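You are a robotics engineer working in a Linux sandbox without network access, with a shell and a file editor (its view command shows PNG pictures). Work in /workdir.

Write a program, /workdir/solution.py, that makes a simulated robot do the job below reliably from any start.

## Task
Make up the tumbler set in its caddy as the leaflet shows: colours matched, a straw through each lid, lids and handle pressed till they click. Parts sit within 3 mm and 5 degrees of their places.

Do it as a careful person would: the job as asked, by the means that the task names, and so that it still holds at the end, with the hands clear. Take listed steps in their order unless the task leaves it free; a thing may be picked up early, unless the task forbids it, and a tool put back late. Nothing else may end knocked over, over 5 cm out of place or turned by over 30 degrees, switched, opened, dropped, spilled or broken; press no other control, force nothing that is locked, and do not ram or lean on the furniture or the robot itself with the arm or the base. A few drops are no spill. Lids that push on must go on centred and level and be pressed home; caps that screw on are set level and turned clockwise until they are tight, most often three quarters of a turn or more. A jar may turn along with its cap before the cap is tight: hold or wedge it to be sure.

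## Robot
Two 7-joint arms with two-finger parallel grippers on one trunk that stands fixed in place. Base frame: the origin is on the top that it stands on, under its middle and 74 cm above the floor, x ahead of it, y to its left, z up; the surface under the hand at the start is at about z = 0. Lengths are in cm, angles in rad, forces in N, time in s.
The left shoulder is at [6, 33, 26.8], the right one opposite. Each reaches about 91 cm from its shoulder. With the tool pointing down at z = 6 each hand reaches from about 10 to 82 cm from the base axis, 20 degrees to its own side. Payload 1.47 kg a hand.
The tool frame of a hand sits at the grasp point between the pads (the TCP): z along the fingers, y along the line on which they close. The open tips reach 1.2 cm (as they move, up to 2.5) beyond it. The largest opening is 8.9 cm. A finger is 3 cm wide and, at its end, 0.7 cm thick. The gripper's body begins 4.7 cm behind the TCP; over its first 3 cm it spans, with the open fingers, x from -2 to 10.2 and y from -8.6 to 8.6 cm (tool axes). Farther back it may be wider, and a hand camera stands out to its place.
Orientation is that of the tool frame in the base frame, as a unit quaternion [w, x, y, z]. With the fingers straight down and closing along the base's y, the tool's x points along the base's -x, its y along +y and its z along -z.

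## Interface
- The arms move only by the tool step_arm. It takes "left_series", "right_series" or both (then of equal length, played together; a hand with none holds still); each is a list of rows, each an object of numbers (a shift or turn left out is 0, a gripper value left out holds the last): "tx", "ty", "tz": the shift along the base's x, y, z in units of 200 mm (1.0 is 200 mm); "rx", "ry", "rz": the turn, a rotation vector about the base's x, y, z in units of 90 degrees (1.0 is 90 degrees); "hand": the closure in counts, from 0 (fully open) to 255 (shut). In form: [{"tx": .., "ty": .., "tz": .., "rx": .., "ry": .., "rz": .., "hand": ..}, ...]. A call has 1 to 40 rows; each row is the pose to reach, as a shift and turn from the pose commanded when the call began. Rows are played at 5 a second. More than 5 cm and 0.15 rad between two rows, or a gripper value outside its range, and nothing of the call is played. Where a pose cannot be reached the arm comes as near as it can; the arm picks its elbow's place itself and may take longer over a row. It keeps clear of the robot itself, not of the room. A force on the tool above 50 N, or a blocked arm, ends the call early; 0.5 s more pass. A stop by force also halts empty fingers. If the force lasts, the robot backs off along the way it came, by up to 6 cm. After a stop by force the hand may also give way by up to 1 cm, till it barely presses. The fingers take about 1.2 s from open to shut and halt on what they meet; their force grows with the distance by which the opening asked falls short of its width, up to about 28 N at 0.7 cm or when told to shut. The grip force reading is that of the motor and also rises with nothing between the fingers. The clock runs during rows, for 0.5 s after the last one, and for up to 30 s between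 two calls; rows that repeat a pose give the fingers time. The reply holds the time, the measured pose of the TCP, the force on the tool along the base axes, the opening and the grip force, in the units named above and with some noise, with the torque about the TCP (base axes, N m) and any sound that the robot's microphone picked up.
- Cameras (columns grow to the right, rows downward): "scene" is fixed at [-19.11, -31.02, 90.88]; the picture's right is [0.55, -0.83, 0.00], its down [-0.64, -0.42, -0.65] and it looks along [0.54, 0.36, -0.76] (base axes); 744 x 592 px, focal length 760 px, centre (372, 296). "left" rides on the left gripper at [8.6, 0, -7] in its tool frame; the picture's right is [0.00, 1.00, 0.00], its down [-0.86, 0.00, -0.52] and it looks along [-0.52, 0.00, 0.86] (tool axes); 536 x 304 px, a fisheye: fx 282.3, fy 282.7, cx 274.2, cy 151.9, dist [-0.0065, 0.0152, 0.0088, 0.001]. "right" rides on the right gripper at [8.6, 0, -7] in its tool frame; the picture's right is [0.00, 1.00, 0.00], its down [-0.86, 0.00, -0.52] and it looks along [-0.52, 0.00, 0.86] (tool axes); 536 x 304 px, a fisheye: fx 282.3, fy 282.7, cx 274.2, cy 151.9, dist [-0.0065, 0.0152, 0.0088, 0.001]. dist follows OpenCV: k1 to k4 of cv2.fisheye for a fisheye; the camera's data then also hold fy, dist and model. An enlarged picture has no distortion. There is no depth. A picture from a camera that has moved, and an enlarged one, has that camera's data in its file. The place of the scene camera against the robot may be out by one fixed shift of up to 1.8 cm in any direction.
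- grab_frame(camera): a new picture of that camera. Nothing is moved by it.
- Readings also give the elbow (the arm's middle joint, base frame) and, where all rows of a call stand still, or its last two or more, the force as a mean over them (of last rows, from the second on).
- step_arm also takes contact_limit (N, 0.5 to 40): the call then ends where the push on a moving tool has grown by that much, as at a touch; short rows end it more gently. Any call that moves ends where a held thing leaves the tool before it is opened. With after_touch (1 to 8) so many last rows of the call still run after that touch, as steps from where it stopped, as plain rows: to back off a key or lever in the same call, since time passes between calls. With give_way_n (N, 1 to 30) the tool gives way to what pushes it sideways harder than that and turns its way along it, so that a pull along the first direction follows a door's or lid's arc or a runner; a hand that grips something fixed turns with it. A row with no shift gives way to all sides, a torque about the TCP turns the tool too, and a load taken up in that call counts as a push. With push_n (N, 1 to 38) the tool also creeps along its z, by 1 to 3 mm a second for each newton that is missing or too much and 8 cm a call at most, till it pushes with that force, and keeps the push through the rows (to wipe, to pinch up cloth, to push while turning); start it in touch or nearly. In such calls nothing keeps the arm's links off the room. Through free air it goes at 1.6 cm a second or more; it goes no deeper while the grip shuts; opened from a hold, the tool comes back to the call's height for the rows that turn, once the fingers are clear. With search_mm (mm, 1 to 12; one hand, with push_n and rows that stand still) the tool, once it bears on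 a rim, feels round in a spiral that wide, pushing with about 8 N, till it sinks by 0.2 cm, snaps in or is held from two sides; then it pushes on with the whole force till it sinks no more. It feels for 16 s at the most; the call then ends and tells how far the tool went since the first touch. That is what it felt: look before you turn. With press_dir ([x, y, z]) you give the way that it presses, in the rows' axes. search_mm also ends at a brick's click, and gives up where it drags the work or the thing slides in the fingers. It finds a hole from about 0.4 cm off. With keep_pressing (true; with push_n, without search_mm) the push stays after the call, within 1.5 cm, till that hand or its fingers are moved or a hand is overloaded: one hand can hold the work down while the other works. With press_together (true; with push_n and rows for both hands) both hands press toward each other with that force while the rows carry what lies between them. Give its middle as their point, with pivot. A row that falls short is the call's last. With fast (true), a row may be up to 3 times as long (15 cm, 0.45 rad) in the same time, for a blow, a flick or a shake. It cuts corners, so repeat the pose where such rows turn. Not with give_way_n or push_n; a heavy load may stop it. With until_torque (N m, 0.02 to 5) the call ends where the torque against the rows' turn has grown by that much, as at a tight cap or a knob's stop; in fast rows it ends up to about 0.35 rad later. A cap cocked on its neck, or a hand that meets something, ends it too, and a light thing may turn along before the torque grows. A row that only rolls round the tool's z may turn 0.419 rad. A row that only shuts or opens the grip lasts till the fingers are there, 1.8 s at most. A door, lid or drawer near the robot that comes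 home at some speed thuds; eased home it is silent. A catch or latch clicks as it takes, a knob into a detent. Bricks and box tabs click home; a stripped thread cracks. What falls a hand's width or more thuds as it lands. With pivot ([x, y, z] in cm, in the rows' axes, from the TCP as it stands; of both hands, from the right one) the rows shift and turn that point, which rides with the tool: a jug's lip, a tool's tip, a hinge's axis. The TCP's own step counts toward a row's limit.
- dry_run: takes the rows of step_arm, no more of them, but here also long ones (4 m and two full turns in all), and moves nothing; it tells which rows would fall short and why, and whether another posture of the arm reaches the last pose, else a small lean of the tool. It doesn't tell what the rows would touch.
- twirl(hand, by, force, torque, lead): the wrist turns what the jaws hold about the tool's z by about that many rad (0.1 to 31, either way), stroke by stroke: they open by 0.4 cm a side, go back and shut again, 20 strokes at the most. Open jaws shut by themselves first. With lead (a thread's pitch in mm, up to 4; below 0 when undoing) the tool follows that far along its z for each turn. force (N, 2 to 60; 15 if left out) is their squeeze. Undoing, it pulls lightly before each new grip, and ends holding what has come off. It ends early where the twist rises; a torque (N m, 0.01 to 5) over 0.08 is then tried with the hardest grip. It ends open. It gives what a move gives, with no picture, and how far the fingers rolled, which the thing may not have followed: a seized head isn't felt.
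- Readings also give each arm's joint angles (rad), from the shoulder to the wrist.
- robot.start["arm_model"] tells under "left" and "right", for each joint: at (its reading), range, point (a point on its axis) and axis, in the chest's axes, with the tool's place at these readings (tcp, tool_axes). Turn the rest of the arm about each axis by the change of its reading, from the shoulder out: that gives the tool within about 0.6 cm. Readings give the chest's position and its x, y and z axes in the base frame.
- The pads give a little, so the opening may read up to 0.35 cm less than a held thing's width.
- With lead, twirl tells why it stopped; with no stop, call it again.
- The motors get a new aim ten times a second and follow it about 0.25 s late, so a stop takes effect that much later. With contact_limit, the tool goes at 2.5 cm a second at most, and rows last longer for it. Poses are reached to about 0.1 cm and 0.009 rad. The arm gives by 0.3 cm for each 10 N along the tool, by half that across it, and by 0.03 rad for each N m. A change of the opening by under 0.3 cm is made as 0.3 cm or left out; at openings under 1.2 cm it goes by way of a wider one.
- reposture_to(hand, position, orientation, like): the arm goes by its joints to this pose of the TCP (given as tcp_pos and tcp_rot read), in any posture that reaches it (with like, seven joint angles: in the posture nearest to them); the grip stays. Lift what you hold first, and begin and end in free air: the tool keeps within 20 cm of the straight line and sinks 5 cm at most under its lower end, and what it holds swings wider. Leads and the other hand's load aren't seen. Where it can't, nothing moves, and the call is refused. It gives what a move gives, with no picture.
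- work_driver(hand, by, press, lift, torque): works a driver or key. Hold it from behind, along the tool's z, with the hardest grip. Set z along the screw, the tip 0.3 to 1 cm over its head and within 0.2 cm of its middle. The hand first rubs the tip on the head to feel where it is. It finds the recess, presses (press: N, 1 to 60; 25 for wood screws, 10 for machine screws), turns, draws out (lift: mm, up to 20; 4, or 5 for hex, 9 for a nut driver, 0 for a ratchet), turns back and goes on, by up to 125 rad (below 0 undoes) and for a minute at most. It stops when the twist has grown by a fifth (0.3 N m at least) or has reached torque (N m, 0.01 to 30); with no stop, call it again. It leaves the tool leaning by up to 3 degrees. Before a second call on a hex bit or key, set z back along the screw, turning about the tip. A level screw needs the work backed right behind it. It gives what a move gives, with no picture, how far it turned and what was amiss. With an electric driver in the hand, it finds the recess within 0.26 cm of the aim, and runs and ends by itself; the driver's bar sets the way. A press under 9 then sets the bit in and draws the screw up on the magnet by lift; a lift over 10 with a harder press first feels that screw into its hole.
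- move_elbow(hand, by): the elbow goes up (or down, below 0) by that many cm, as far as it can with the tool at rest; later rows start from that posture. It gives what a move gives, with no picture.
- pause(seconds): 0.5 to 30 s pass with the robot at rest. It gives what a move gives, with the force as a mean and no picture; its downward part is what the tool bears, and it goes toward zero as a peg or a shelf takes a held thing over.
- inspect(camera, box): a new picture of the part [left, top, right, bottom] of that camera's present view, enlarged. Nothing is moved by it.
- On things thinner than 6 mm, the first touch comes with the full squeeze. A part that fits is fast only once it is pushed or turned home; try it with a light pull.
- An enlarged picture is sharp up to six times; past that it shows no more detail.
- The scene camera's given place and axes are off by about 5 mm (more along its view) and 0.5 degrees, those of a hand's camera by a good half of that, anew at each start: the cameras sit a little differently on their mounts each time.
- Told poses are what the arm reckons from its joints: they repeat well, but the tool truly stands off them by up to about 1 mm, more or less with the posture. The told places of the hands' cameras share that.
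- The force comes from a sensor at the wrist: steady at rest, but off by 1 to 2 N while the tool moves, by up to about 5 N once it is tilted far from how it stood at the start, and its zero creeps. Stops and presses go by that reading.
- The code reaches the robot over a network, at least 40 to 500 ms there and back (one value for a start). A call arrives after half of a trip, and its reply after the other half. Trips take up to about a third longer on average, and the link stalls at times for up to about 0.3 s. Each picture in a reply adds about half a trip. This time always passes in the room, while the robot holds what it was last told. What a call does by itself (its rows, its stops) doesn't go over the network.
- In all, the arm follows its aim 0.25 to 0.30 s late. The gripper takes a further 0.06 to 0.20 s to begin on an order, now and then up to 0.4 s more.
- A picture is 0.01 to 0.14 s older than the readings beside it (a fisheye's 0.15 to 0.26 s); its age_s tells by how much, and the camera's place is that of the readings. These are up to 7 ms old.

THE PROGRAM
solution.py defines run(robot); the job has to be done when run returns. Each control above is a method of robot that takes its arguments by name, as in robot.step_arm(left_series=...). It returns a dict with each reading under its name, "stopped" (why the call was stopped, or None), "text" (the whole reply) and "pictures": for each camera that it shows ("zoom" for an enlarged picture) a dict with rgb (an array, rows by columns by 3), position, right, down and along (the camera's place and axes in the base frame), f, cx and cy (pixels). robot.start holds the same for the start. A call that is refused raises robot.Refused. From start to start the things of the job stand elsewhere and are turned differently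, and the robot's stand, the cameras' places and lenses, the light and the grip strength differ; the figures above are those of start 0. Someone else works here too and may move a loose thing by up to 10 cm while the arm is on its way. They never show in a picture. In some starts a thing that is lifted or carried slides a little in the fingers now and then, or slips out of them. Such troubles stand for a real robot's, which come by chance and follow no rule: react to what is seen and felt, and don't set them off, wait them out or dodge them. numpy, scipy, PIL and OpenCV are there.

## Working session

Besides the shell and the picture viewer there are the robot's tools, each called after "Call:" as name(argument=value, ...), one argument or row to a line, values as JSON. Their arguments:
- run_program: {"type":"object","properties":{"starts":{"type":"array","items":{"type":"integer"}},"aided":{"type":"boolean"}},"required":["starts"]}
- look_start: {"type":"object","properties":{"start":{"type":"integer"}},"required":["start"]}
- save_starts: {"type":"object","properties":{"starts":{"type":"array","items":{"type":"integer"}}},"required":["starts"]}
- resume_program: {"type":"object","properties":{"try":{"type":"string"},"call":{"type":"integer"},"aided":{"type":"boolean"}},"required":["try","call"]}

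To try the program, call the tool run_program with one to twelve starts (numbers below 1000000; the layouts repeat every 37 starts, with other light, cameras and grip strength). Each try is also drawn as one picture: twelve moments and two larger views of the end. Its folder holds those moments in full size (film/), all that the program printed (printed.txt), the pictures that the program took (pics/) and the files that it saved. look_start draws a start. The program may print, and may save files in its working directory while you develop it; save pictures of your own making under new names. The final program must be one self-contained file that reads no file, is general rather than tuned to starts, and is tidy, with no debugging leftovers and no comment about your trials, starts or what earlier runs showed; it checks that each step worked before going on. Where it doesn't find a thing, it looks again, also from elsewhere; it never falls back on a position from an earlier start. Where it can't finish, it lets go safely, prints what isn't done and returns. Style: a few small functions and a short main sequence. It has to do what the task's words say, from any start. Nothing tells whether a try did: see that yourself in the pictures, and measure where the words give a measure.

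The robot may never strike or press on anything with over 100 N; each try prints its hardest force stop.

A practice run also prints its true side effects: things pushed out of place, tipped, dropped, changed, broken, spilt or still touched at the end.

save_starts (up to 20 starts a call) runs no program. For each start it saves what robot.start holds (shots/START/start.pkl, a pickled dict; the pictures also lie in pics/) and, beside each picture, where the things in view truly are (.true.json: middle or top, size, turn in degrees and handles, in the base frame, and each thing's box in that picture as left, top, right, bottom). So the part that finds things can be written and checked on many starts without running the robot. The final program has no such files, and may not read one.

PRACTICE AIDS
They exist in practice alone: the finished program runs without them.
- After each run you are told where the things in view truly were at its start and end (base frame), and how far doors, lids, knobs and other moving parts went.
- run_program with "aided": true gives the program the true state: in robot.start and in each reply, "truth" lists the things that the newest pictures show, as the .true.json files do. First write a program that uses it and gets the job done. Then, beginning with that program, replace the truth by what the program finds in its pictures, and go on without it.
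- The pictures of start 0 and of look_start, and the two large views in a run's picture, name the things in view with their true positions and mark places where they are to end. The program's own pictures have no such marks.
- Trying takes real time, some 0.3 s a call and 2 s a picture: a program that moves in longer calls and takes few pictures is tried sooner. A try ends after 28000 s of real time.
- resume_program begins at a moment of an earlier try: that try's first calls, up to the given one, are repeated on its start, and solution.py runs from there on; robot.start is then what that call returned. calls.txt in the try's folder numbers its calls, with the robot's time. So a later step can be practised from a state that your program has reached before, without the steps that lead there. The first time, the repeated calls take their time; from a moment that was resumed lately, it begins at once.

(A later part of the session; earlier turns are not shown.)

```bash
cd /workdir && sed -n 335,545p dev/main.py
```

```text
        for tolerance in span * np.array([1, .6, .4, .3, .3]):
            weighted = rows.T * clear * 25 / (1 + ((offsets - rows @ step) / tolerance) ** 2) ** 2
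            step = np.linalg.solve(weighted @ rows + np.eye(12), weighted @ offsets - moved)
        moved += step
        shift, turn, mount_shift, mount_turn = (step * scale).reshape(4, 3)
        pose = pose @ frame(shift, turn)
        views[0].arm.mount = views[0].arm.mount @ frame(mount_shift, mount_turn)
    telling = norm(rows[:, :6], axis=1)
    agreeing = telling * clear * (abs(offsets - rows @ step) < .08)
    return pose, agreeing.sum() / (telling.sum() + 1e-9) * min(len(clear) / 20, 1)


def best_fit(views, tubes, guesses, slack):
    """The fit that agrees best, of those from each guess (handicap, pose, reach)."""
    fits = [fit(views, tubes, pose, slack, reach) for _, pose, reach in guesses]
    return fits[np.argmax([share - guess[0] for guess, (_, share) in zip(guesses, fits)])]


STANDING, TURNING = (1, 1, 0, 0, 0, 0), (1, 1, 0, 0, 0, .2)
FREE, LOOSE = (1, 1, 1, .1, .1, .5), (.4, .4, .4, .02, .02, .15)


def settle(views, thing, guess, least=.3):
    """The thing's exact pose near the guess; a Miss if the views do not show it there."""
    pose, share = best_fit(views, thing.tubes, thing.guesses(guess), STANDING if stands(guess) else LOOSE)
    if share < least:
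        raise Miss(f'the {thing.name} is not where it should be')
    return pose


# ------------------------------------------------------------------ an arm

TRAVEL_HEIGHT, CEILING = 30, 21


def tip(gap):
    """How far the fingers reach beyond the TCP at this opening."""
    return np.interp(gap, (1.6, 3, 5, 5.9, 7, 8.9), (2.5, 2.45, 2.25, 2.1, 1.87, 1.2))


def hand(gap):
    """The gripper, its camera and the wrist as balls (x, y, z, radius) in the tool frame."""
    finger = [(x, gap / 2 + out, tip(gap) - back, radius) for x in (-.8, .8)
              for out, back, radius in ((.45, .7, .7), (.8, 2.2, .9), (1.6, 4.6, 1.4), (2.6, 7.6, 1.7))]
    half = np.array([*finger, (0, 3, -8.6, 3.8)])
    return np.r_[half, half * (1, -1, 1, 1), [(5, 0, -8, 2.4), (8.8, 0, -8, 2.9), (-1.5, 0, -12, 4),
                                              (0, 0, -17, 5), (0, 0, -23, 5.5)]]


class Arm:
    def __init__(self, robot, side):
        self.robot, self.side, self.sign = robot, side, 1 if side == 'left' else -1
        self.base = np.array([6., 33 * self.sign, 0])
        self.thing = self.grasp = None      # what it holds, and that thing's pose in the tool frame
        self.clicked = False
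        self.note(robot.start)
        self.lens = robot.start['pictures'][side]
        self.camera, self.mount = inv(self.pose) @ camera_pose(self.lens), np.eye(4)
        self.tint = table_tint(self.lens)

    def note(self, reply):
        turn = Rotation.from_quat(np.roll(reply[self.side + '_tcp_rot'], -1)).as_rotvec()
        self.pose = frame(reply[self.side + '_tcp_pos'], turn)
        self.gap, self.force = reply[self.side + '_finger_gap'], np.array(reply[self.side + '_force'])
        self.wrist = reply[self.side + '_joint angles'][6] * self.sign
        self.clicked |= 'snap' in reply['text']

    def polar(self, pose):
        """Radius, azimuth, height, roll and tilt of a pose as the arm's base sees it."""
        x, y, z = pose[:3, 3] - self.base
        local = spin(-np.arctan2(y, x)) @ pose @ DOWN
        roll = np.arctan2(local[1, 0] - local[0, 1], local[0, 0] + local[1, 1])
        if abs(roll) > 155 * DEG and roll * self.wrist < 0:
            roll -= np.sign(roll) * 2 * np.pi
        return np.r_[np.hypot(x, y), np.arctan2(y, x), z, roll, turn_of(spin(-roll) @ local)]

    def strain(self, pose):
        """0 for an easy pose, more near the limits of the joints, inf beyond them."""
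        radius, azimuth, _, roll = self.polar(pose)[:4]
        shoulder = at(inv(pose), self.base + 26.8 * Z)
        span = np.hypot(norm(shoulder[:2]) - 7.6, shoulder[2] + 24.7)
        if not 10 < span < 63 or abs(roll) > 152 * DEG or abs(azimuth) > 150 * DEG:
            return np.inf
        wrist = norm((at(pose, -25 * Z) - self.base)[:2])
        return .1 * roll ** 2 + max(0, span - 55, 18 - span) * .3 + max(0, 17 - wrist)

    def path(self, start, goal, pace=1):
        """Poses from start to goal, round the arm's base, so that the wrist never winds up."""
        a, b = self.polar(start), self.polar(goal)
        radius, azimuth, z, roll, *tilt = b - a
        count = max(norm([radius, azimuth * max(a[0], b[0]), z]) / 4, (abs(azimuth + roll) + norm(tilt)) / .13)
        poses = [frame(self.base, v[1] * Z) @ frame((v[0], 0, v[2]), v[3] * Z) @ frame(turn=v[4:]) @ DOWN
                 for v in np.linspace(a, b, int(count / pace) + 2)[1:]]
        for pose in poses:
            pose[0, 3] = min(pose[0, 3], max(start[0, 3], goal[0, 3], 40))
        return poses

    def rows(self, poses, **more):
        shifts = [np.r_[(pose - self.pose)[:3, 3] / 20, turn_of(pose @ inv(self.pose)) / (90 * DEG)]
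                  for pose in poses]
        return {self.side + '_series': [dict(zip(('tx', 'ty', 'tz', 'rx', 'ry', 'rz'), map(float, shift)), **more)
                                        for shift in shifts]}

    def can(self, *goals):
        stops = [self.pose, *goals]
        poses = [pose for a, b in zip(stops, stops[1:]) for pose in self.path(a, b, pace=4)]
        return 'every row is in reach' in self.robot.dry_run(**self.rows(poses))['text']

    def play(self, poses, **options):
        """Moves through the poses; returns why it was stopped, if it was."""
        for first in range(0, len(poses), 20):
            reply = self.robot.step_arm(**self.rows(poses[first:first + 20]), **options)
            self.note(reply)
            if self.thing and self.gap < self.width - .35:
                name, self.thing = self.thing.name, None
                raise Miss(f'the {name} slipped out of the fingers')
            if reply['stopped']:
                return reply['stopped']

    def go(self, goal, **options):
        stopped = self.play(self.path(self.pose, goal) + [goal], **options)
        if stopped or norm((goal - self.pose)[:3, 3]) > .7:
            raise Miss(f'the {self.side} hand did not get through: {stopped or "out of reach"}')

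    def creep(self, goal):
        self.go(goal, contact_limit=6)

    def touch(self, goal):
        """Moves straight down toward the goal till something is felt; tells whether it was."""
        start = above(goal, self.pose[2, 3] - goal[2, 3])
        return bool(self.play(self.path(start, goal, pace=.07), contact_limit=5))

    def bear_down(self):
        """Presses down on one spot, harder and harder till something clicks, and eases off the way it came."""
        spot, unloaded, back = self.pose, self.force[2], np.eye(4)
        for _ in range(16):
            if self.clicked or self.force[2] - unloaded > 40:
                break
            goal = above(spot, self.pose[2, 3] - spot[2, 3] - .22)
            back = back @ self.pose @ inv(goal)
            self.play([goal])
        self.play([back @ self.pose] * 3 + [above(back @ self.pose, 2)])

    def clear(self, pose, thing=None, grasp=None):
        """The pose, raised till the hand and its load pass over all that stands on the table."""
        thing, grasp = (thing, grasp) if thing else (self.thing, self.grasp)
        lowest = at(pose @ grasp, thing.skin)[:, 2].min() if thing else np.inf
        return above(pose, max(0, TRAVEL_HEIGHT - pose[2, 3], CEILING - lowest))

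    def rise(self):
        if self.clear(self.pose)[2, 3] > self.pose[2, 3] + .5:
            self.go(self.clear(self.pose))

    def travel(self, goal):
        self.rise()
        self.go(self.clear(goal))

    def park(self):
        """Goes aside; with a load it stays over the table."""
        place = np.array((28, 40, 40) if self.thing else (14, 62, 40)) * (1, self.sign, 1)
        if norm((self.pose[:3, 3] - place)[:2]) > 2:
            self.travel(pointing(place, 75 * DEG * self.sign * (not self.thing)))

    def open(self, gap):
        self.thing = None
        self.note(self.robot.step_arm(**self.rows([self.pose], hand=float(np.clip((8.95 - gap) / .0351, 0, 255)))))

    def seize(self, thing, pose, width):
        self.open(0)
        if abs(self.gap - width) > .35:
            raise Miss(f'the fingers missed the {thing.name}')
        self.thing, self.grasp, self.width = thing, inv(self.pose) @ pose, self.gap
        self.grasp[1, 3] -= at(self.grasp, at(inv(self.grasp), [0, 0, 0]) * Z)[1]

    def aimed(self, pose, point, angle):
        """The pose, shifted level till the camera sees the point this far off the tool's axis."""
        eye, ray = (pose @ self.camera)[:3, 3], (pose @ spin(-angle, Y))[:3, 2]
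        return frame(point - eye - ray * (point[2] - eye[2]) / ray[2]) @ pose

    def look(self, points=None):
        """A view, enlarged round the points if they fill a small enough part of it."""
        picture = None
        if points is not None:
            spots = pixels(self.lens, self.pose @ self.camera, points)
            height, width = self.lens['rgb'].shape[:2]
            low, high = spots.min(0).clip(0), np.minimum(spots.max(0), (width, height))
            size = int(max(80, (high - low).max() + 40))
            if size <= height:
                left, top = np.clip((low + high - size) / 2, 0, (width - size, height - size)).astype(int).tolist()
                box = [left, top, left + size, top + size]
                picture = self.robot.inspect(camera=self.side, box=box)['pictures']['zoom']
        picture = picture or self.robot.grab_frame(camera=self.side)['pictures'][self.side]
        self.pose = camera_pose(picture) @ inv(self.camera)
        return View(self, picture)

    def find(self, thing, guess):
        return settle([self.look(at(guess, thing.skin))], thing, guess)

    def regard(self):
        """Sees how the load hangs in the fingers, as it may have slid or swung there."""
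        load = self.pose @ self.grasp
        pads = pointing(at(self.pose, Z), np.arctan2(self.pose[0, 1], -self.pose[1, 1]))
        tubes = [tube._replace(pose=inv(pads) @ load @ tube.pose) for tube in self.thing.tubes]
        guesses = [(.02 * abs(slid) + .05 * abs(swung), pads @ frame(slid * Z, swung * DEG * Y), .35)
                   for slid in (0, -.5, .5, -1, 1, 1.5) for swung in (0, -1.5, 1.5, -3, 3, -5, 5)]
        view = self.look(at(load, self.thing.skin))
        seen, share = best_fit([view], tubes, guesses, (.25, .1, .5, .004, .015, .004))
        if share > .3:
            self.grasp = inv(self.pose) @ seen @ inv(pads) @ load
```

Call:
run_program(
  starts=[2,6,32,16],
  aided=true,
)

```text
start 2: the program ran to its end; ended at 506 s after 245 calls; force stops 0; side effects: ts blue is still touched; picture: runs/018_start2/film.png
truly, at the start (base frame, cm): tumbler caddy middle [18.0, 3.0, 2.0], turned 87.0 degrees; straw tumbler middle [25.4, 27.9, 6.3], turned 45.0 degrees; steel straw middle [34.5, -18.1, 9.4], turned -95.0 degrees; straw tumbler middle [35.2, 31.8, 6.3], turned 115.0 degrees; steel straw middle [34.0, -23.1, 9.4], turned -95.0 degrees; straw tumbler middle [10.5, 23.1, 6.3], turned 72.0 degrees; steel straw middle [33.6, -28.1, 9.4], turned -95.0 degrees; straw lid middle [24.0, -32.6, 1.1], turned 83.0 degrees; straw lid middle [21.2, 39.1, 1.1], turned -70.0 degrees; straw lid middle [45.7, 5.9, 1.1], turned 103.0 degrees; caddy handle middle [37.5, -36.4, 0.8], turned -27.0 degrees; straw block middle [33.8, -25.6, 2.3], turned -95.0 degrees; tumbler leaflet middle [61.7, -11.4, 13.3], turned -89.0 degrees; tumbler box middle [60.9, 32.3, 9.5], turned -90.0 degrees
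truly, at the end (base frame, cm): tumbler caddy middle [18.2, 3.1, 2.0], turned 87.0 degrees; straw tumbler middle [20.9, -2.0, 6.9], turned -3.0 degrees; steel straw middle [34.5, -18.1, 9.4], turned -95.0 degrees; straw tumbler middle [12.5, 3.4, 6.9], turned 114.0 degrees; steel straw middle [34.0, -23.1, 9.4], turned -95.0 degrees; straw tumbler middle [30.2, 39.9, 35.9], turned 128.0 degrees; steel straw middle [33.6, -28.1, 9.4], turned -95.0 degrees; straw lid middle [24.0, -32.6, 1.1], turned 83.0 degrees; straw lid middle [21.2, 39.1, 1.1], turned -70.0 degrees; straw lid middle [45.7, 5.9, 1.1], turned 103.0 degrees; caddy handle middle [37.5, -36.4, 0.8], turned -27.0 degrees
Trouble: the blue ring is not where it should be
Trouble: the blue ring is not where it should be
Trouble: the blue ring is not where it should be
Trouble: the blue ring is not where it should be
Trouble: the blue ring is not where it should be
Not done: blue tumbler, pink lid, green lid, blue lid, pink straw, green straw, blue straw, handle
real 588 s

start 6: the program ran to its end; ended at 450 s after 227 calls; force stops 0; side effects: ts green is still touched; picture: runs/018_start6/film.png
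truly, at the start (base frame, cm): tumbler caddy middle [36.1, 17.7, 2.0], turned -119.0 degrees; straw tumbler middle [12.9, 25.0, 6.3], turned -107.0 degrees; steel straw middle [33.5, -3.0, 9.4], turned -90.0 degrees; straw tumbler middle [33.3, 51.1, 6.3], turned 121.0 degrees; steel straw middle [33.5, -8.0, 9.4], turned -90.0 degrees; straw tumbler middle [35.2, 60.2, 6.3], turned 50.0 degrees; steel straw middle [33.5, -13.0, 9.4], turned -90.0 degrees; straw lid middle [18.9, -5.1, 1.1], turned -161.0 degrees; straw lid middle [16.5, 11.4, 1.1], turned 145.0 degrees; straw lid middle [16.2, 38.3, 1.1], turned -163.0 degrees; caddy handle middle [43.3, -17.7, 0.8], turned -16.0 degrees; tumbler leaflet middle [63.1, 9.1, 13.3], turned -88.0 degrees; straw block middle [33.5, -10.5, 2.3], turned -90.0 degrees; tumbler box middle [60.9, 47.3, 9.5], turned -90.0 degrees; tumbler box middle [70.0, 47.3, 9.5], turned -93.0 degrees
truly, at the end (base frame, cm): tumbler caddy middle [36.1, 17.7, 2.0], turned -119.0 degrees; straw tumbler middle [30.2, 40.0, 35.9], turned -66.0 degrees; steel straw middle [33.5, -3.0, 9.4], turned -90.0 degrees; straw tumbler middle [41.2, 14.9, 6.9], turned 121.0 degrees; steel straw middle [33.5, -8.0, 9.4], turned -90.0 degrees; straw tumbler middle [35.2, 60.2, 6.3], turned 50.0 degrees; steel straw middle [33.5, -13.0, 9.4], turned -90.0 degrees; straw lid middle [18.9, -5.1, 1.1], turned -161.0 degrees; straw lid middle [16.5, 11.4, 1.1], turned 145.0 degrees; straw lid middle [16.2, 38.3, 1.1], turned -163.0 degrees; caddy handle middle [43.3, -17.7, 0.8], turned -16.0 degrees
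Trouble: the green ring is not where it should be
Trouble: the green ring is not where it should be
Trouble: the green ring is not where it should be
Trouble: the green ring is not where it should be
Trouble: the green ring is not where it should be
Not done: green tumbler, blue tumbler, pink lid, green lid, blue lid, pink straw, green straw, blue straw, handle
real 534 s

start 32: the program ran to its end; ended at 731 s after 346 calls; force stops 0; side effects: none; picture: runs/018_start32/film.png
truly, at the start (base frame, cm): tumbler caddy middle [32.9, 22.3, 2.0], turned -92.0 degrees; straw tumbler middle [39.0, 47.0, 6.3], turned 21.0 degrees; steel straw middle [37.8, 4.4, 9.4], turned -95.0 degrees; straw tumbler middle [48.3, 50.0, 6.3], turned 126.0 degrees; steel straw middle [37.4, -0.6, 9.4], turned -95.0 degrees; straw tumbler middle [32.2, 38.9, 6.3], turned -71.0 degrees; steel straw middle [36.9, -5.6, 9.4], turned -95.0 degrees; straw lid middle [11.8, -4.3, 1.1], turned -85.0 degrees; straw lid middle [17.2, 27.8, 1.1], turned -55.0 degrees; straw lid middle [13.8, 40.7, 1.1], turned 7.0 degrees; caddy handle middle [45.6, -17.1, 0.8], turned -51.0 degrees; tumbler leaflet middle [56.8, 19.6, 13.3], turned -91.0 degrees; straw block middle [37.1, -3.1, 2.3], turned -95.0 degrees; tumbler box middle [60.9, 52.3, 9.5], turned -90.0 degrees
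truly, at the end (base frame, cm): tumbler caddy middle [33.2, 22.2, 2.0], turned -92.0 degrees; straw tumbler middle [30.5, 27.3, 6.9], turned -26.0 degrees; steel straw middle [39.0, 22.1, 10.0], turned -20.0 degrees; straw tumbler middle [38.9, 22.1, 6.9], turned 121.0 degrees; steel straw middle [30.1, 17.4, 10.0], turned -33.0 degrees; straw tumbler middle [30.2, 17.3, 6.9], turned -117.0 degrees; steel straw middle [30.5, 27.3, 10.0], turned -36.0 degrees; straw lid middle [30.5, 27.3, 13.2], turned -58.0 degrees; straw lid middle [38.9, 22.1, 13.2], turned -26.0 degrees; straw lid middle [30.2, 17.3, 13.2], turned -54.0 degrees; caddy handle middle [33.2, 22.2, 12.2], turned 88.0 degrees
The set is made up.
real 734 s

start 16: the program ran to its end; ended at 681 s after 340 calls; force stops 0; side effects: none; picture: runs/018_start16/film.png
truly, at the start (base frame, cm): tumbler caddy middle [27.4, 14.3, 2.0], turned -94.0 degrees; straw tumbler middle [29.4, 54.7, 6.3], turned -152.0 degrees; steel straw middle [28.6, -6.0, 9.4], turned -94.0 degrees; straw tumbler middle [16.1, 47.0, 6.3], turned -167.0 degrees; steel straw middle [28.2, -11.0, 9.4], turned -94.0 degrees; straw tumbler middle [23.2, 29.5, 6.3], turned -163.0 degrees; steel straw middle [27.9, -16.0, 9.4], turned -94.0 degrees; straw lid middle [14.6, -3.0, 1.1], turned 129.0 degrees; straw lid middle [7.3, 21.2, 1.1], turned 1.0 degrees; straw lid middle [31.9, 39.2, 1.1], turned -73.0 degrees; caddy handle middle [44.2, -25.2, 0.8], turned -44.0 degrees; straw block middle [28.1, -13.5, 2.3], turned -94.0 degrees; tumbler leaflet middle [52.7, 11.8, 13.3], turned -80.0 degrees
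truly, at the end (base frame, cm): tumbler caddy middle [27.4, 14.1, 2.0], turned -94.0 degrees; straw tumbler middle [24.9, 19.4, 6.9], turned 131.0 degrees; steel straw middle [33.2, 13.7, 10.0], turned -38.0 degrees; straw tumbler middle [33.3, 13.7, 6.9], turned 160.0 degrees; steel straw middle [24.2, 9.3, 10.0], turned -86.0 degrees; straw tumbler middle [24.2, 9.3, 6.9], turned 148.0 degrees; steel straw middle [25.0, 19.3, 10.0], turned -139.0 degrees; straw lid middle [24.9, 19.4, 13.2], turned -175.0 degrees; straw lid middle [33.3, 13.7, 13.2], turned 41.0 degrees; straw lid middle [24.2, 9.3, 13.2], turned -123.0 degrees; caddy handle middle [27.4, 14.1, 12.2], turned 85.0 degrees
The set is made up.
real 704 s
```

```bash
cd /workdir && cat runs/018_start2/log.txt | cut -c1-200 | head -70; cat runs/018_start6/log.txt | cut -c1-200 | head -50
```

```text
   0     0 survey
  29    57   fit#1 locate_caddy q0.28 d[0.56 0.   0.  ] t[ 0.   0.  -0.2] -> [17.94  3.03  0.  ]
  29    57 calibrate right
  36    71 dry right hand would fall short: row 4 (row 4: the arm would meet the other arm; short by 2.9 cm and 0.297 rad; no
  42    80   fit#2 locate_caddy q0.89 d[-0.08  0.13  0.  ] t[0. 0. 0.] -> [18.01  2.89  0.  ]
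  42    80     mount [ 0.01 -0.17 -0.07] [-0.13  0.14 -0.07]
  42    80 calibrate left
  56   105   fit#3 locate_caddy q0.87 d[-0.1  -0.23  0.  ] t[0.  0.  0.3] -> [18.12  3.12  0.  ]
  56   105     mount [-0.19 -0.15  0.02] [ 0.03  0.04 -0.13]
  56   105   fit#4 survey q0.50 d[ 0.1  -0.28  0.35] t[-0.3  0.2 -0.5] -> [ 42.59 -26.19   0.7 ]
  56   105     pt:(35.0,32.0) gt:(25.5,28.0) bt:(10.5,23.0) pl:(21.0,39.5) gl:(24.0,-32.5) bl:(46.0,6.0) ps:(34.5,-18.0) gs:(33.5,-28.0) bs:(34.0,-23.0) hh:(42.6,-26.2 ax[-0.45 -0.89 -0.  ])
  56   105     scores dark120:1.08 dark600:0.74 pink1:1.00 green1:1.00 blue1:0.95 pink1:1.02 green1:1.00 blue1:1.26 spot1:0.86 spot1:0.80 spot1:0.74
  56   105 pick pink tumbler
  57   105 dry left hand would fall short: row 7, 8, 9 (row 7: the arm would meet the robot's body; short by 1.5 cm and 1.518
  58   105 dry left hand would fall short: row 7, 8, 9 (row 7: the arm would meet the robot's body; short by 1.7 cm and 1.763
  59   105 dry left hand would fall short: row 7, 8, 9, 10 (row 7: the arm would meet the robot's body; short by 1.3 cm and 1
  65   125   fit#5 pick q0.73 d[ 0.29 -0.05  0.  ] t[0. 0. 0.] -> [35.29 31.95  0.  ]
  67   130   fit#6 pick q0.76 d[-0.01  0.01  0.  ] t[0. 0. 0.] -> [35.28 31.96  0.  ]
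  68   132     seize left None [35.12 31.92 10.93] roll -28 tilt [-0.08 -0.14 -0.  ] gap 4.92 F [0.1 0.  0.5]
  70   135 place left
  73   138   fit#7 place q0.89 d[-0.07 -0.03  0.  ] t[0. 0. 0.] -> [12.4   3.44  0.  ]
  74   138   fit#8 regard q0.87 d[ 0.06 -0.02 -0.15] t[-0.  -0.3  0. ] -> [10.09  5.15 30.87]
  74   138     held pink tumbler truth-est [-0.18 -0.09 -0.19] tilt 0 est 0.0
  76   148      foot [ 0.04 -0.03  4.92]
  77   152     touch left True [12.29  3.49 11.57] roll 45 tilt [-0.12 -0.39  0.  ] gap 4.92 F [-0.3  0.1  0.4]
  77   152      foot [-0.02  0.04  0.18]
  80   155   fit#9 confirm q0.71 d[-0.08 -0.08  0.  ] t[0. 0. 0.] -> [12.48  3.51  0.6 ]
  80   155 pick green tumbler
  86   166   fit#10 pick q0.88 d[ 0.03 -0.03  0.  ] t[0. 0. 0.] -> [25.53 27.97  0.  ]
  88   171   fit#11 pick q0.92 d[-0.   -0.02  0.  ] t[0. 0. 0.] -> [25.52 27.95  0.  ]
  89   174     seize left None [25.35 27.89 11.06] roll -0 tilt [ 0.02 14.84  0.  ] gap 4.95 F [-0.1  0.2  0.3]
  91   177 place left
  94   180   fit#12 place q0.78 d[-0.03  0.13  0.  ] t[ 0.  0. -0.] -> [20.87 -1.96  0.  ]
  95   180   fit#13 regard q0.73 d[-0.1  -0.02 -0.09] t[-0. -0. -0.] -> [22.97 -5.98 31.04]
  95   180     held green tumbler truth-est [-0.16 -0.04 -0.1 ] tilt 1 est 1.2
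  97   190      foot [-0.09 -0.01  4.87]
  98   194     touch left True [20.98 -1.94 11.64] roll 4 tilt [ 0.11 15.02  0.  ] gap 4.95 F [0.  0.  0.4]
  98   194      foot [0.06 0.12 0.06]
 101   197   fit#14 confirm q0.73 d[0.09 0.21 0.  ] t[ 0.  0. -0.] -> [21.09 -1.94  0.6 ]
 101   197 pick blue tumbler
 107   208   fit#15 pick q0.73 d[0.15 0.15 0.  ] t[0. 0. 0.] -> [10.65 23.15  0.  ]
 109   213   fit#16 pick q0.79 d[0.01 0.05 0.  ] t[0. 0. 0.] -> [10.66 23.2   0.  ]
 110   215     seize left None [10.49 23.16 11.04] roll 6 tilt [-0.22 30.1  -0.  ] gap 4.85 F [ 0.5 -0.1  0.2]
 112   218 place left
 115   221   fit#17 place q0.24 d[ 0.14 -0.06  0.  ] t[0. 0. 0.] -> [21.4   8.07  0.  ]
Trouble: the blue ring is not where it should be
 116   222 survey
 143   278   fit#18 locate_caddy q0.25 d[ 0.28 -0.1   0.  ] t[ 0.   0.  -5.5] -> [18.22  3.09  0.  ]
 143   278   fit#19 survey q0.51 d[ 0.03 -0.31  0.37] t[-0.4  0.1 -3.4] -> [ 42.55 -26.19   0.77]
 143   278     bt:None pl:(21.0,39.5) gl:(24.0,-32.5) bl:(46.0,6.0) ps:(34.5,-18.0) gs:(33.5,-28.0) bs:(34.0,-23.0) hh:(42.6,-26.2 ax[-0.45 -0.89 -0.  ])
 143   278     scores dark120:0.91 dark600:0.73 pink1:1.03 green1:1.01 blue1:1.11 spot1:0.85 spot1:0.83 spot1:0.78
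 143   278 place left
 147   291   fit#20 place q0.21 d[ 0.17 -0.01  0.  ] t[0. 0. 0.] -> [21.43  8.12  0.  ]
Trouble: the blue ring is not where it should be
 148   292 survey
 175   348   fit#21 locate_caddy q0.23 d[ 0.26 -0.08  0.  ] t[ 0.   0.  -2.4] -> [18.24  3.08  0.  ]
 175   348   fit#22 survey q0.45 d[ 0.27 -0.05  0.36] t[ 0.2 -0.3 -0.5] -> [ 42.79 -26.3    0.53]
 175   348     bt:None pl:(21.0,39.5) gl:(24.0,-32.5) bl:(46.0,6.0) ps:(34.5,-18.0) gs:(33.5,-28.0) bs:(34.0,-23.0) hh:(42.8,-26.3 ax[-0.46 -0.89  0.01])
 175   348     scores dark120:0.94 dark600:0.74 pink1:1.02 green1:1.00 blue1:1.11 spot1:0.85 spot1:0.81 spot1:0.80
 175   348 place left
 179   361   fit#23 place q0.22 d[ 0.24 -0.01  0.  ] t[0. 0. 0.] -> [21.5   8.17  0.  ]
Trouble: the blue ring is not where it should be
 180   362 survey
 207   418   fit#24 locate_caddy q0.24 d[ 0.28 -0.1   0.  ] t[ 0.   0.  -5.5] -> [18.22  3.08  0.  ]
 207   418   fit#25 survey q0.55 d[ 0.09 -0.29  0.37] t[-0.3  0.1 -6.3] -> [ 42.58 -26.2    0.71]
 207   418     bt:None pl:(21.0,39.5) gl:(24.0,-32.5) bl:(46.0,6.0) ps:(34.5,-18.0) gs:(33.5,-28.0) bs:(34.0,-23.0) hh:(42.6,-26.2 ax[-0.45 -0.89 -0.  ])
 207   418     scores dark120:0.89 dark600:0.73 pink1:1.04 green1:1.01 blue1:1.12 spot1:0.86 spot1:0.82 spot1:0.75
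 207   418 place left
 211   430   fit#26 place q0.21 d[ 0.19 -0.05  0.  ] t[ 0.  0. -0.] -> [21.48  8.11  0.  ]
Trouble: the blue ring is not where it should be
   0     0 survey
  30    60   fit#1 locate_caddy q0.22 d[-0.29  0.18  0.  ] t[0.  0.  1.1] -> [35.84 17.8   0.  ]
  30    60 calibrate right
  43    84   fit#2 locate_caddy q0.90 d[0.19 0.03 0.  ] t[ 0.   0.  -0.1] -> [36.02 17.73  0.  ]
  43    84     mount [ 0.17 -0.18 -0.28] [ 0.14 -0.02  0.12]
  43    84 calibrate left
  57   108   fit#3 locate_caddy q0.92 d[0.08 0.08 0.  ] t[ 0.  0. -0.] -> [36.13 17.77  0.  ]
  57   108     mount [-0.08  0.    0.06] [ 0.11 -0.37 -0.08]
  57   108   fit#4 survey q0.52 d[0.01 0.01 0.21] t[1.3 0.4 9.6] -> [46.45 -6.7   0.79]
  57   108     pt:(33.0,51.5) gt:(13.0,25.0) bt:(35.0,61.0) pl:(16.5,11.5) gl:(19.0,-5.0) bl:(16.5,38.5) ps:(33.5,-3.0) gs:(33.5,-8.0) bs:(33.5,-13.0) hh:(46.5,-6.7 ax[-0.28 -0.96 -0.01])
  57   108     scores dark120:1.22 dark600:0.91 pink1:0.89 green1:0.96 blue1:0.69 pink1:1.22 green1:1.17 blue1:0.95 spot1:0.84 spot1:0.83 spot1:0.82
  57   108 pick pink tumbler
  58   108 dry left hand would fall short: row 7, 8, 9 (row 7: the arm would meet the robot's body; short by 1.8 cm and 1.78 
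  59   108 dry left hand would fall short: row 7, 8, 9 (row 7: the arm would meet the robot's body; short by 1.6 cm and 1.518
  60   108 dry left hand would fall short: row 7, 8, 9, 10 (row 7: the arm would meet the robot's body; short by 1.4 cm and 1
  61   108 dry left hand would fall short: row 7, 8, 9, 10 (row 7: the arm would meet the robot's body; short by 1.2 cm and 1
  62   108 dry left hand would fall short: row 7, 8, 9, 10, 11 (row 7: the arm would meet the robot's body; short by 1.1 cm a
  63   108 dry left hand would fall short: row 7, 8, 9, 10, 11 (row 7: the arm would meet the robot's body; short by 0.9 cm a
  68   125   fit#5 pick q0.84 d[ 0.35 -0.48  0.  ] t[0. 0. 0.] -> [33.35 51.02  0.  ]
  70   130   fit#6 pick q0.82 d[-0.01  0.03  0.  ] t[0. 0. 0.] -> [33.33 51.05  0.  ]
  71   132     seize left None [33.3  51.11 11.02] roll -79 tilt [-0.11 -0.04  0.  ] gap 4.8 F [0.6 0.4 0.5]
  73   135 place left
  76   138   fit#7 place q0.97 d[-0.02  0.    0.  ] t[ 0.  0. -0.] -> [41.19 14.96  0.  ]
  77   138   fit#8 regard q0.80 d[ 0.01  0.02 -0.16] t[-0.  -0.5 -0. ] -> [39.12 16.9  31.  ]
  77   138     held pink tumbler truth-est [-0.07  0.12 -0.13] tilt 0 est 0.8
  79   147      foot [0.02 0.08 4.94]
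  80   152     touch left True [41.16 14.99 11.6 ] roll -17 tilt [-0.04 -0.51  0.  ] gap 4.8 F [0.1 0.1 0.6]
  80   152      foot [ 0.06 -0.02  0.16]
  83   154   fit#9 confirm q0.70 d[ 0.05 -0.02  0.  ] t[ 0.  0. -0.] -> [41.22 14.92  0.6 ]
  83   154 pick green tumbler
  89   165   fit#10 pick q0.85 d[-0.06 -0.08  0.  ] t[0. 0. 0.] -> [12.94 24.92  0.  ]
  91   170   fit#11 pick q0.93 d[-0.    0.01  0.  ] t[0. 0. 0.] -> [12.94 24.93  0.  ]
  92   172     seize left None [12.86 25.04 11.02] roll 4 tilt [-0.15 29.94 -0.  ] gap 4.95 F [0.5 0.  0.7]
  94   175 place left
  97   178   fit#12 place q0.17 d[-0.05 -0.    0.  ] t[ 0.  0. -0.] -> [36.03 23.52  0.  ]
Trouble: the green ring is not where it should be
  98   179 survey
 125   234   fit#13 locate_caddy q0.18 d[0.02 0.27 0.  ] t[ 0.   0.  -2.5] -> [36.14 17.73  0.  ]
 125   234   fit#14 survey q0.38 d[-0.12 -0.48 -0.11] t[-1.5  0.6  7.2] -> [46.57 -6.75  0.92]
 125   234     gt:None bt:(35.5,60.5) pl:(16.0,11.5) gl:(19.0,-5.5) bl:(16.0,38.5) ps:(33.5,-8.0) gs:(33.5,-3.0) bs:(33.5,-13.0) hh:(46.6,-6.7 ax[-0.28 -0.96 -0.01])
 125   234     scores dark120:0.87 dark600:0.91 blue1:0.83 pink1:0.53 green1:1.03 blue1:1.00 spot1:0.84 spot1:0.84 spot1:0.81
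 125   234 place left
 129   245   fit#15 place q0.19 d[0.11 0.04 0.  ] t[ 0.  0. -0.] -> [36.05 23.64  0.  ]
Trouble: the green ring is not where it should be
 130   246 survey
 157   301   fit#16 locate_caddy q0.19 d[-0.03  0.29  0.  ] t[ 0.   0.  -2.2] -> [36.11 17.78  0.  ]
 157   301   fit#17 survey q0.55 d[-0.26  0.13  0.19] t[1.6 1.2 4.7] -> [46.57 -6.71  1.06]
 157   301     gt:None bt:(35.5,60.5) pl:(16.0,11.5) gl:(19.0,-5.5) bl:(16.5,38.5) ps:(33.5,-8.0) gs:(33.5,-3.0) bs:(33.5,-13.0) hh:(46.6,-6.7 ax[-0.28 -0.96 -0.02])
 157   301     scores dark120:0.86 dark600:0.93 blue1:0.84 pink1:0.53 green1:1.03 blue1:1.01 spot1:0.86 spot1:0.84 spot1:0.82
 157   301 place left
```

```bash
cd /workdir && python tmp/over.py runs/018_start2 7 12 17 20
```

```text
(no output)
```

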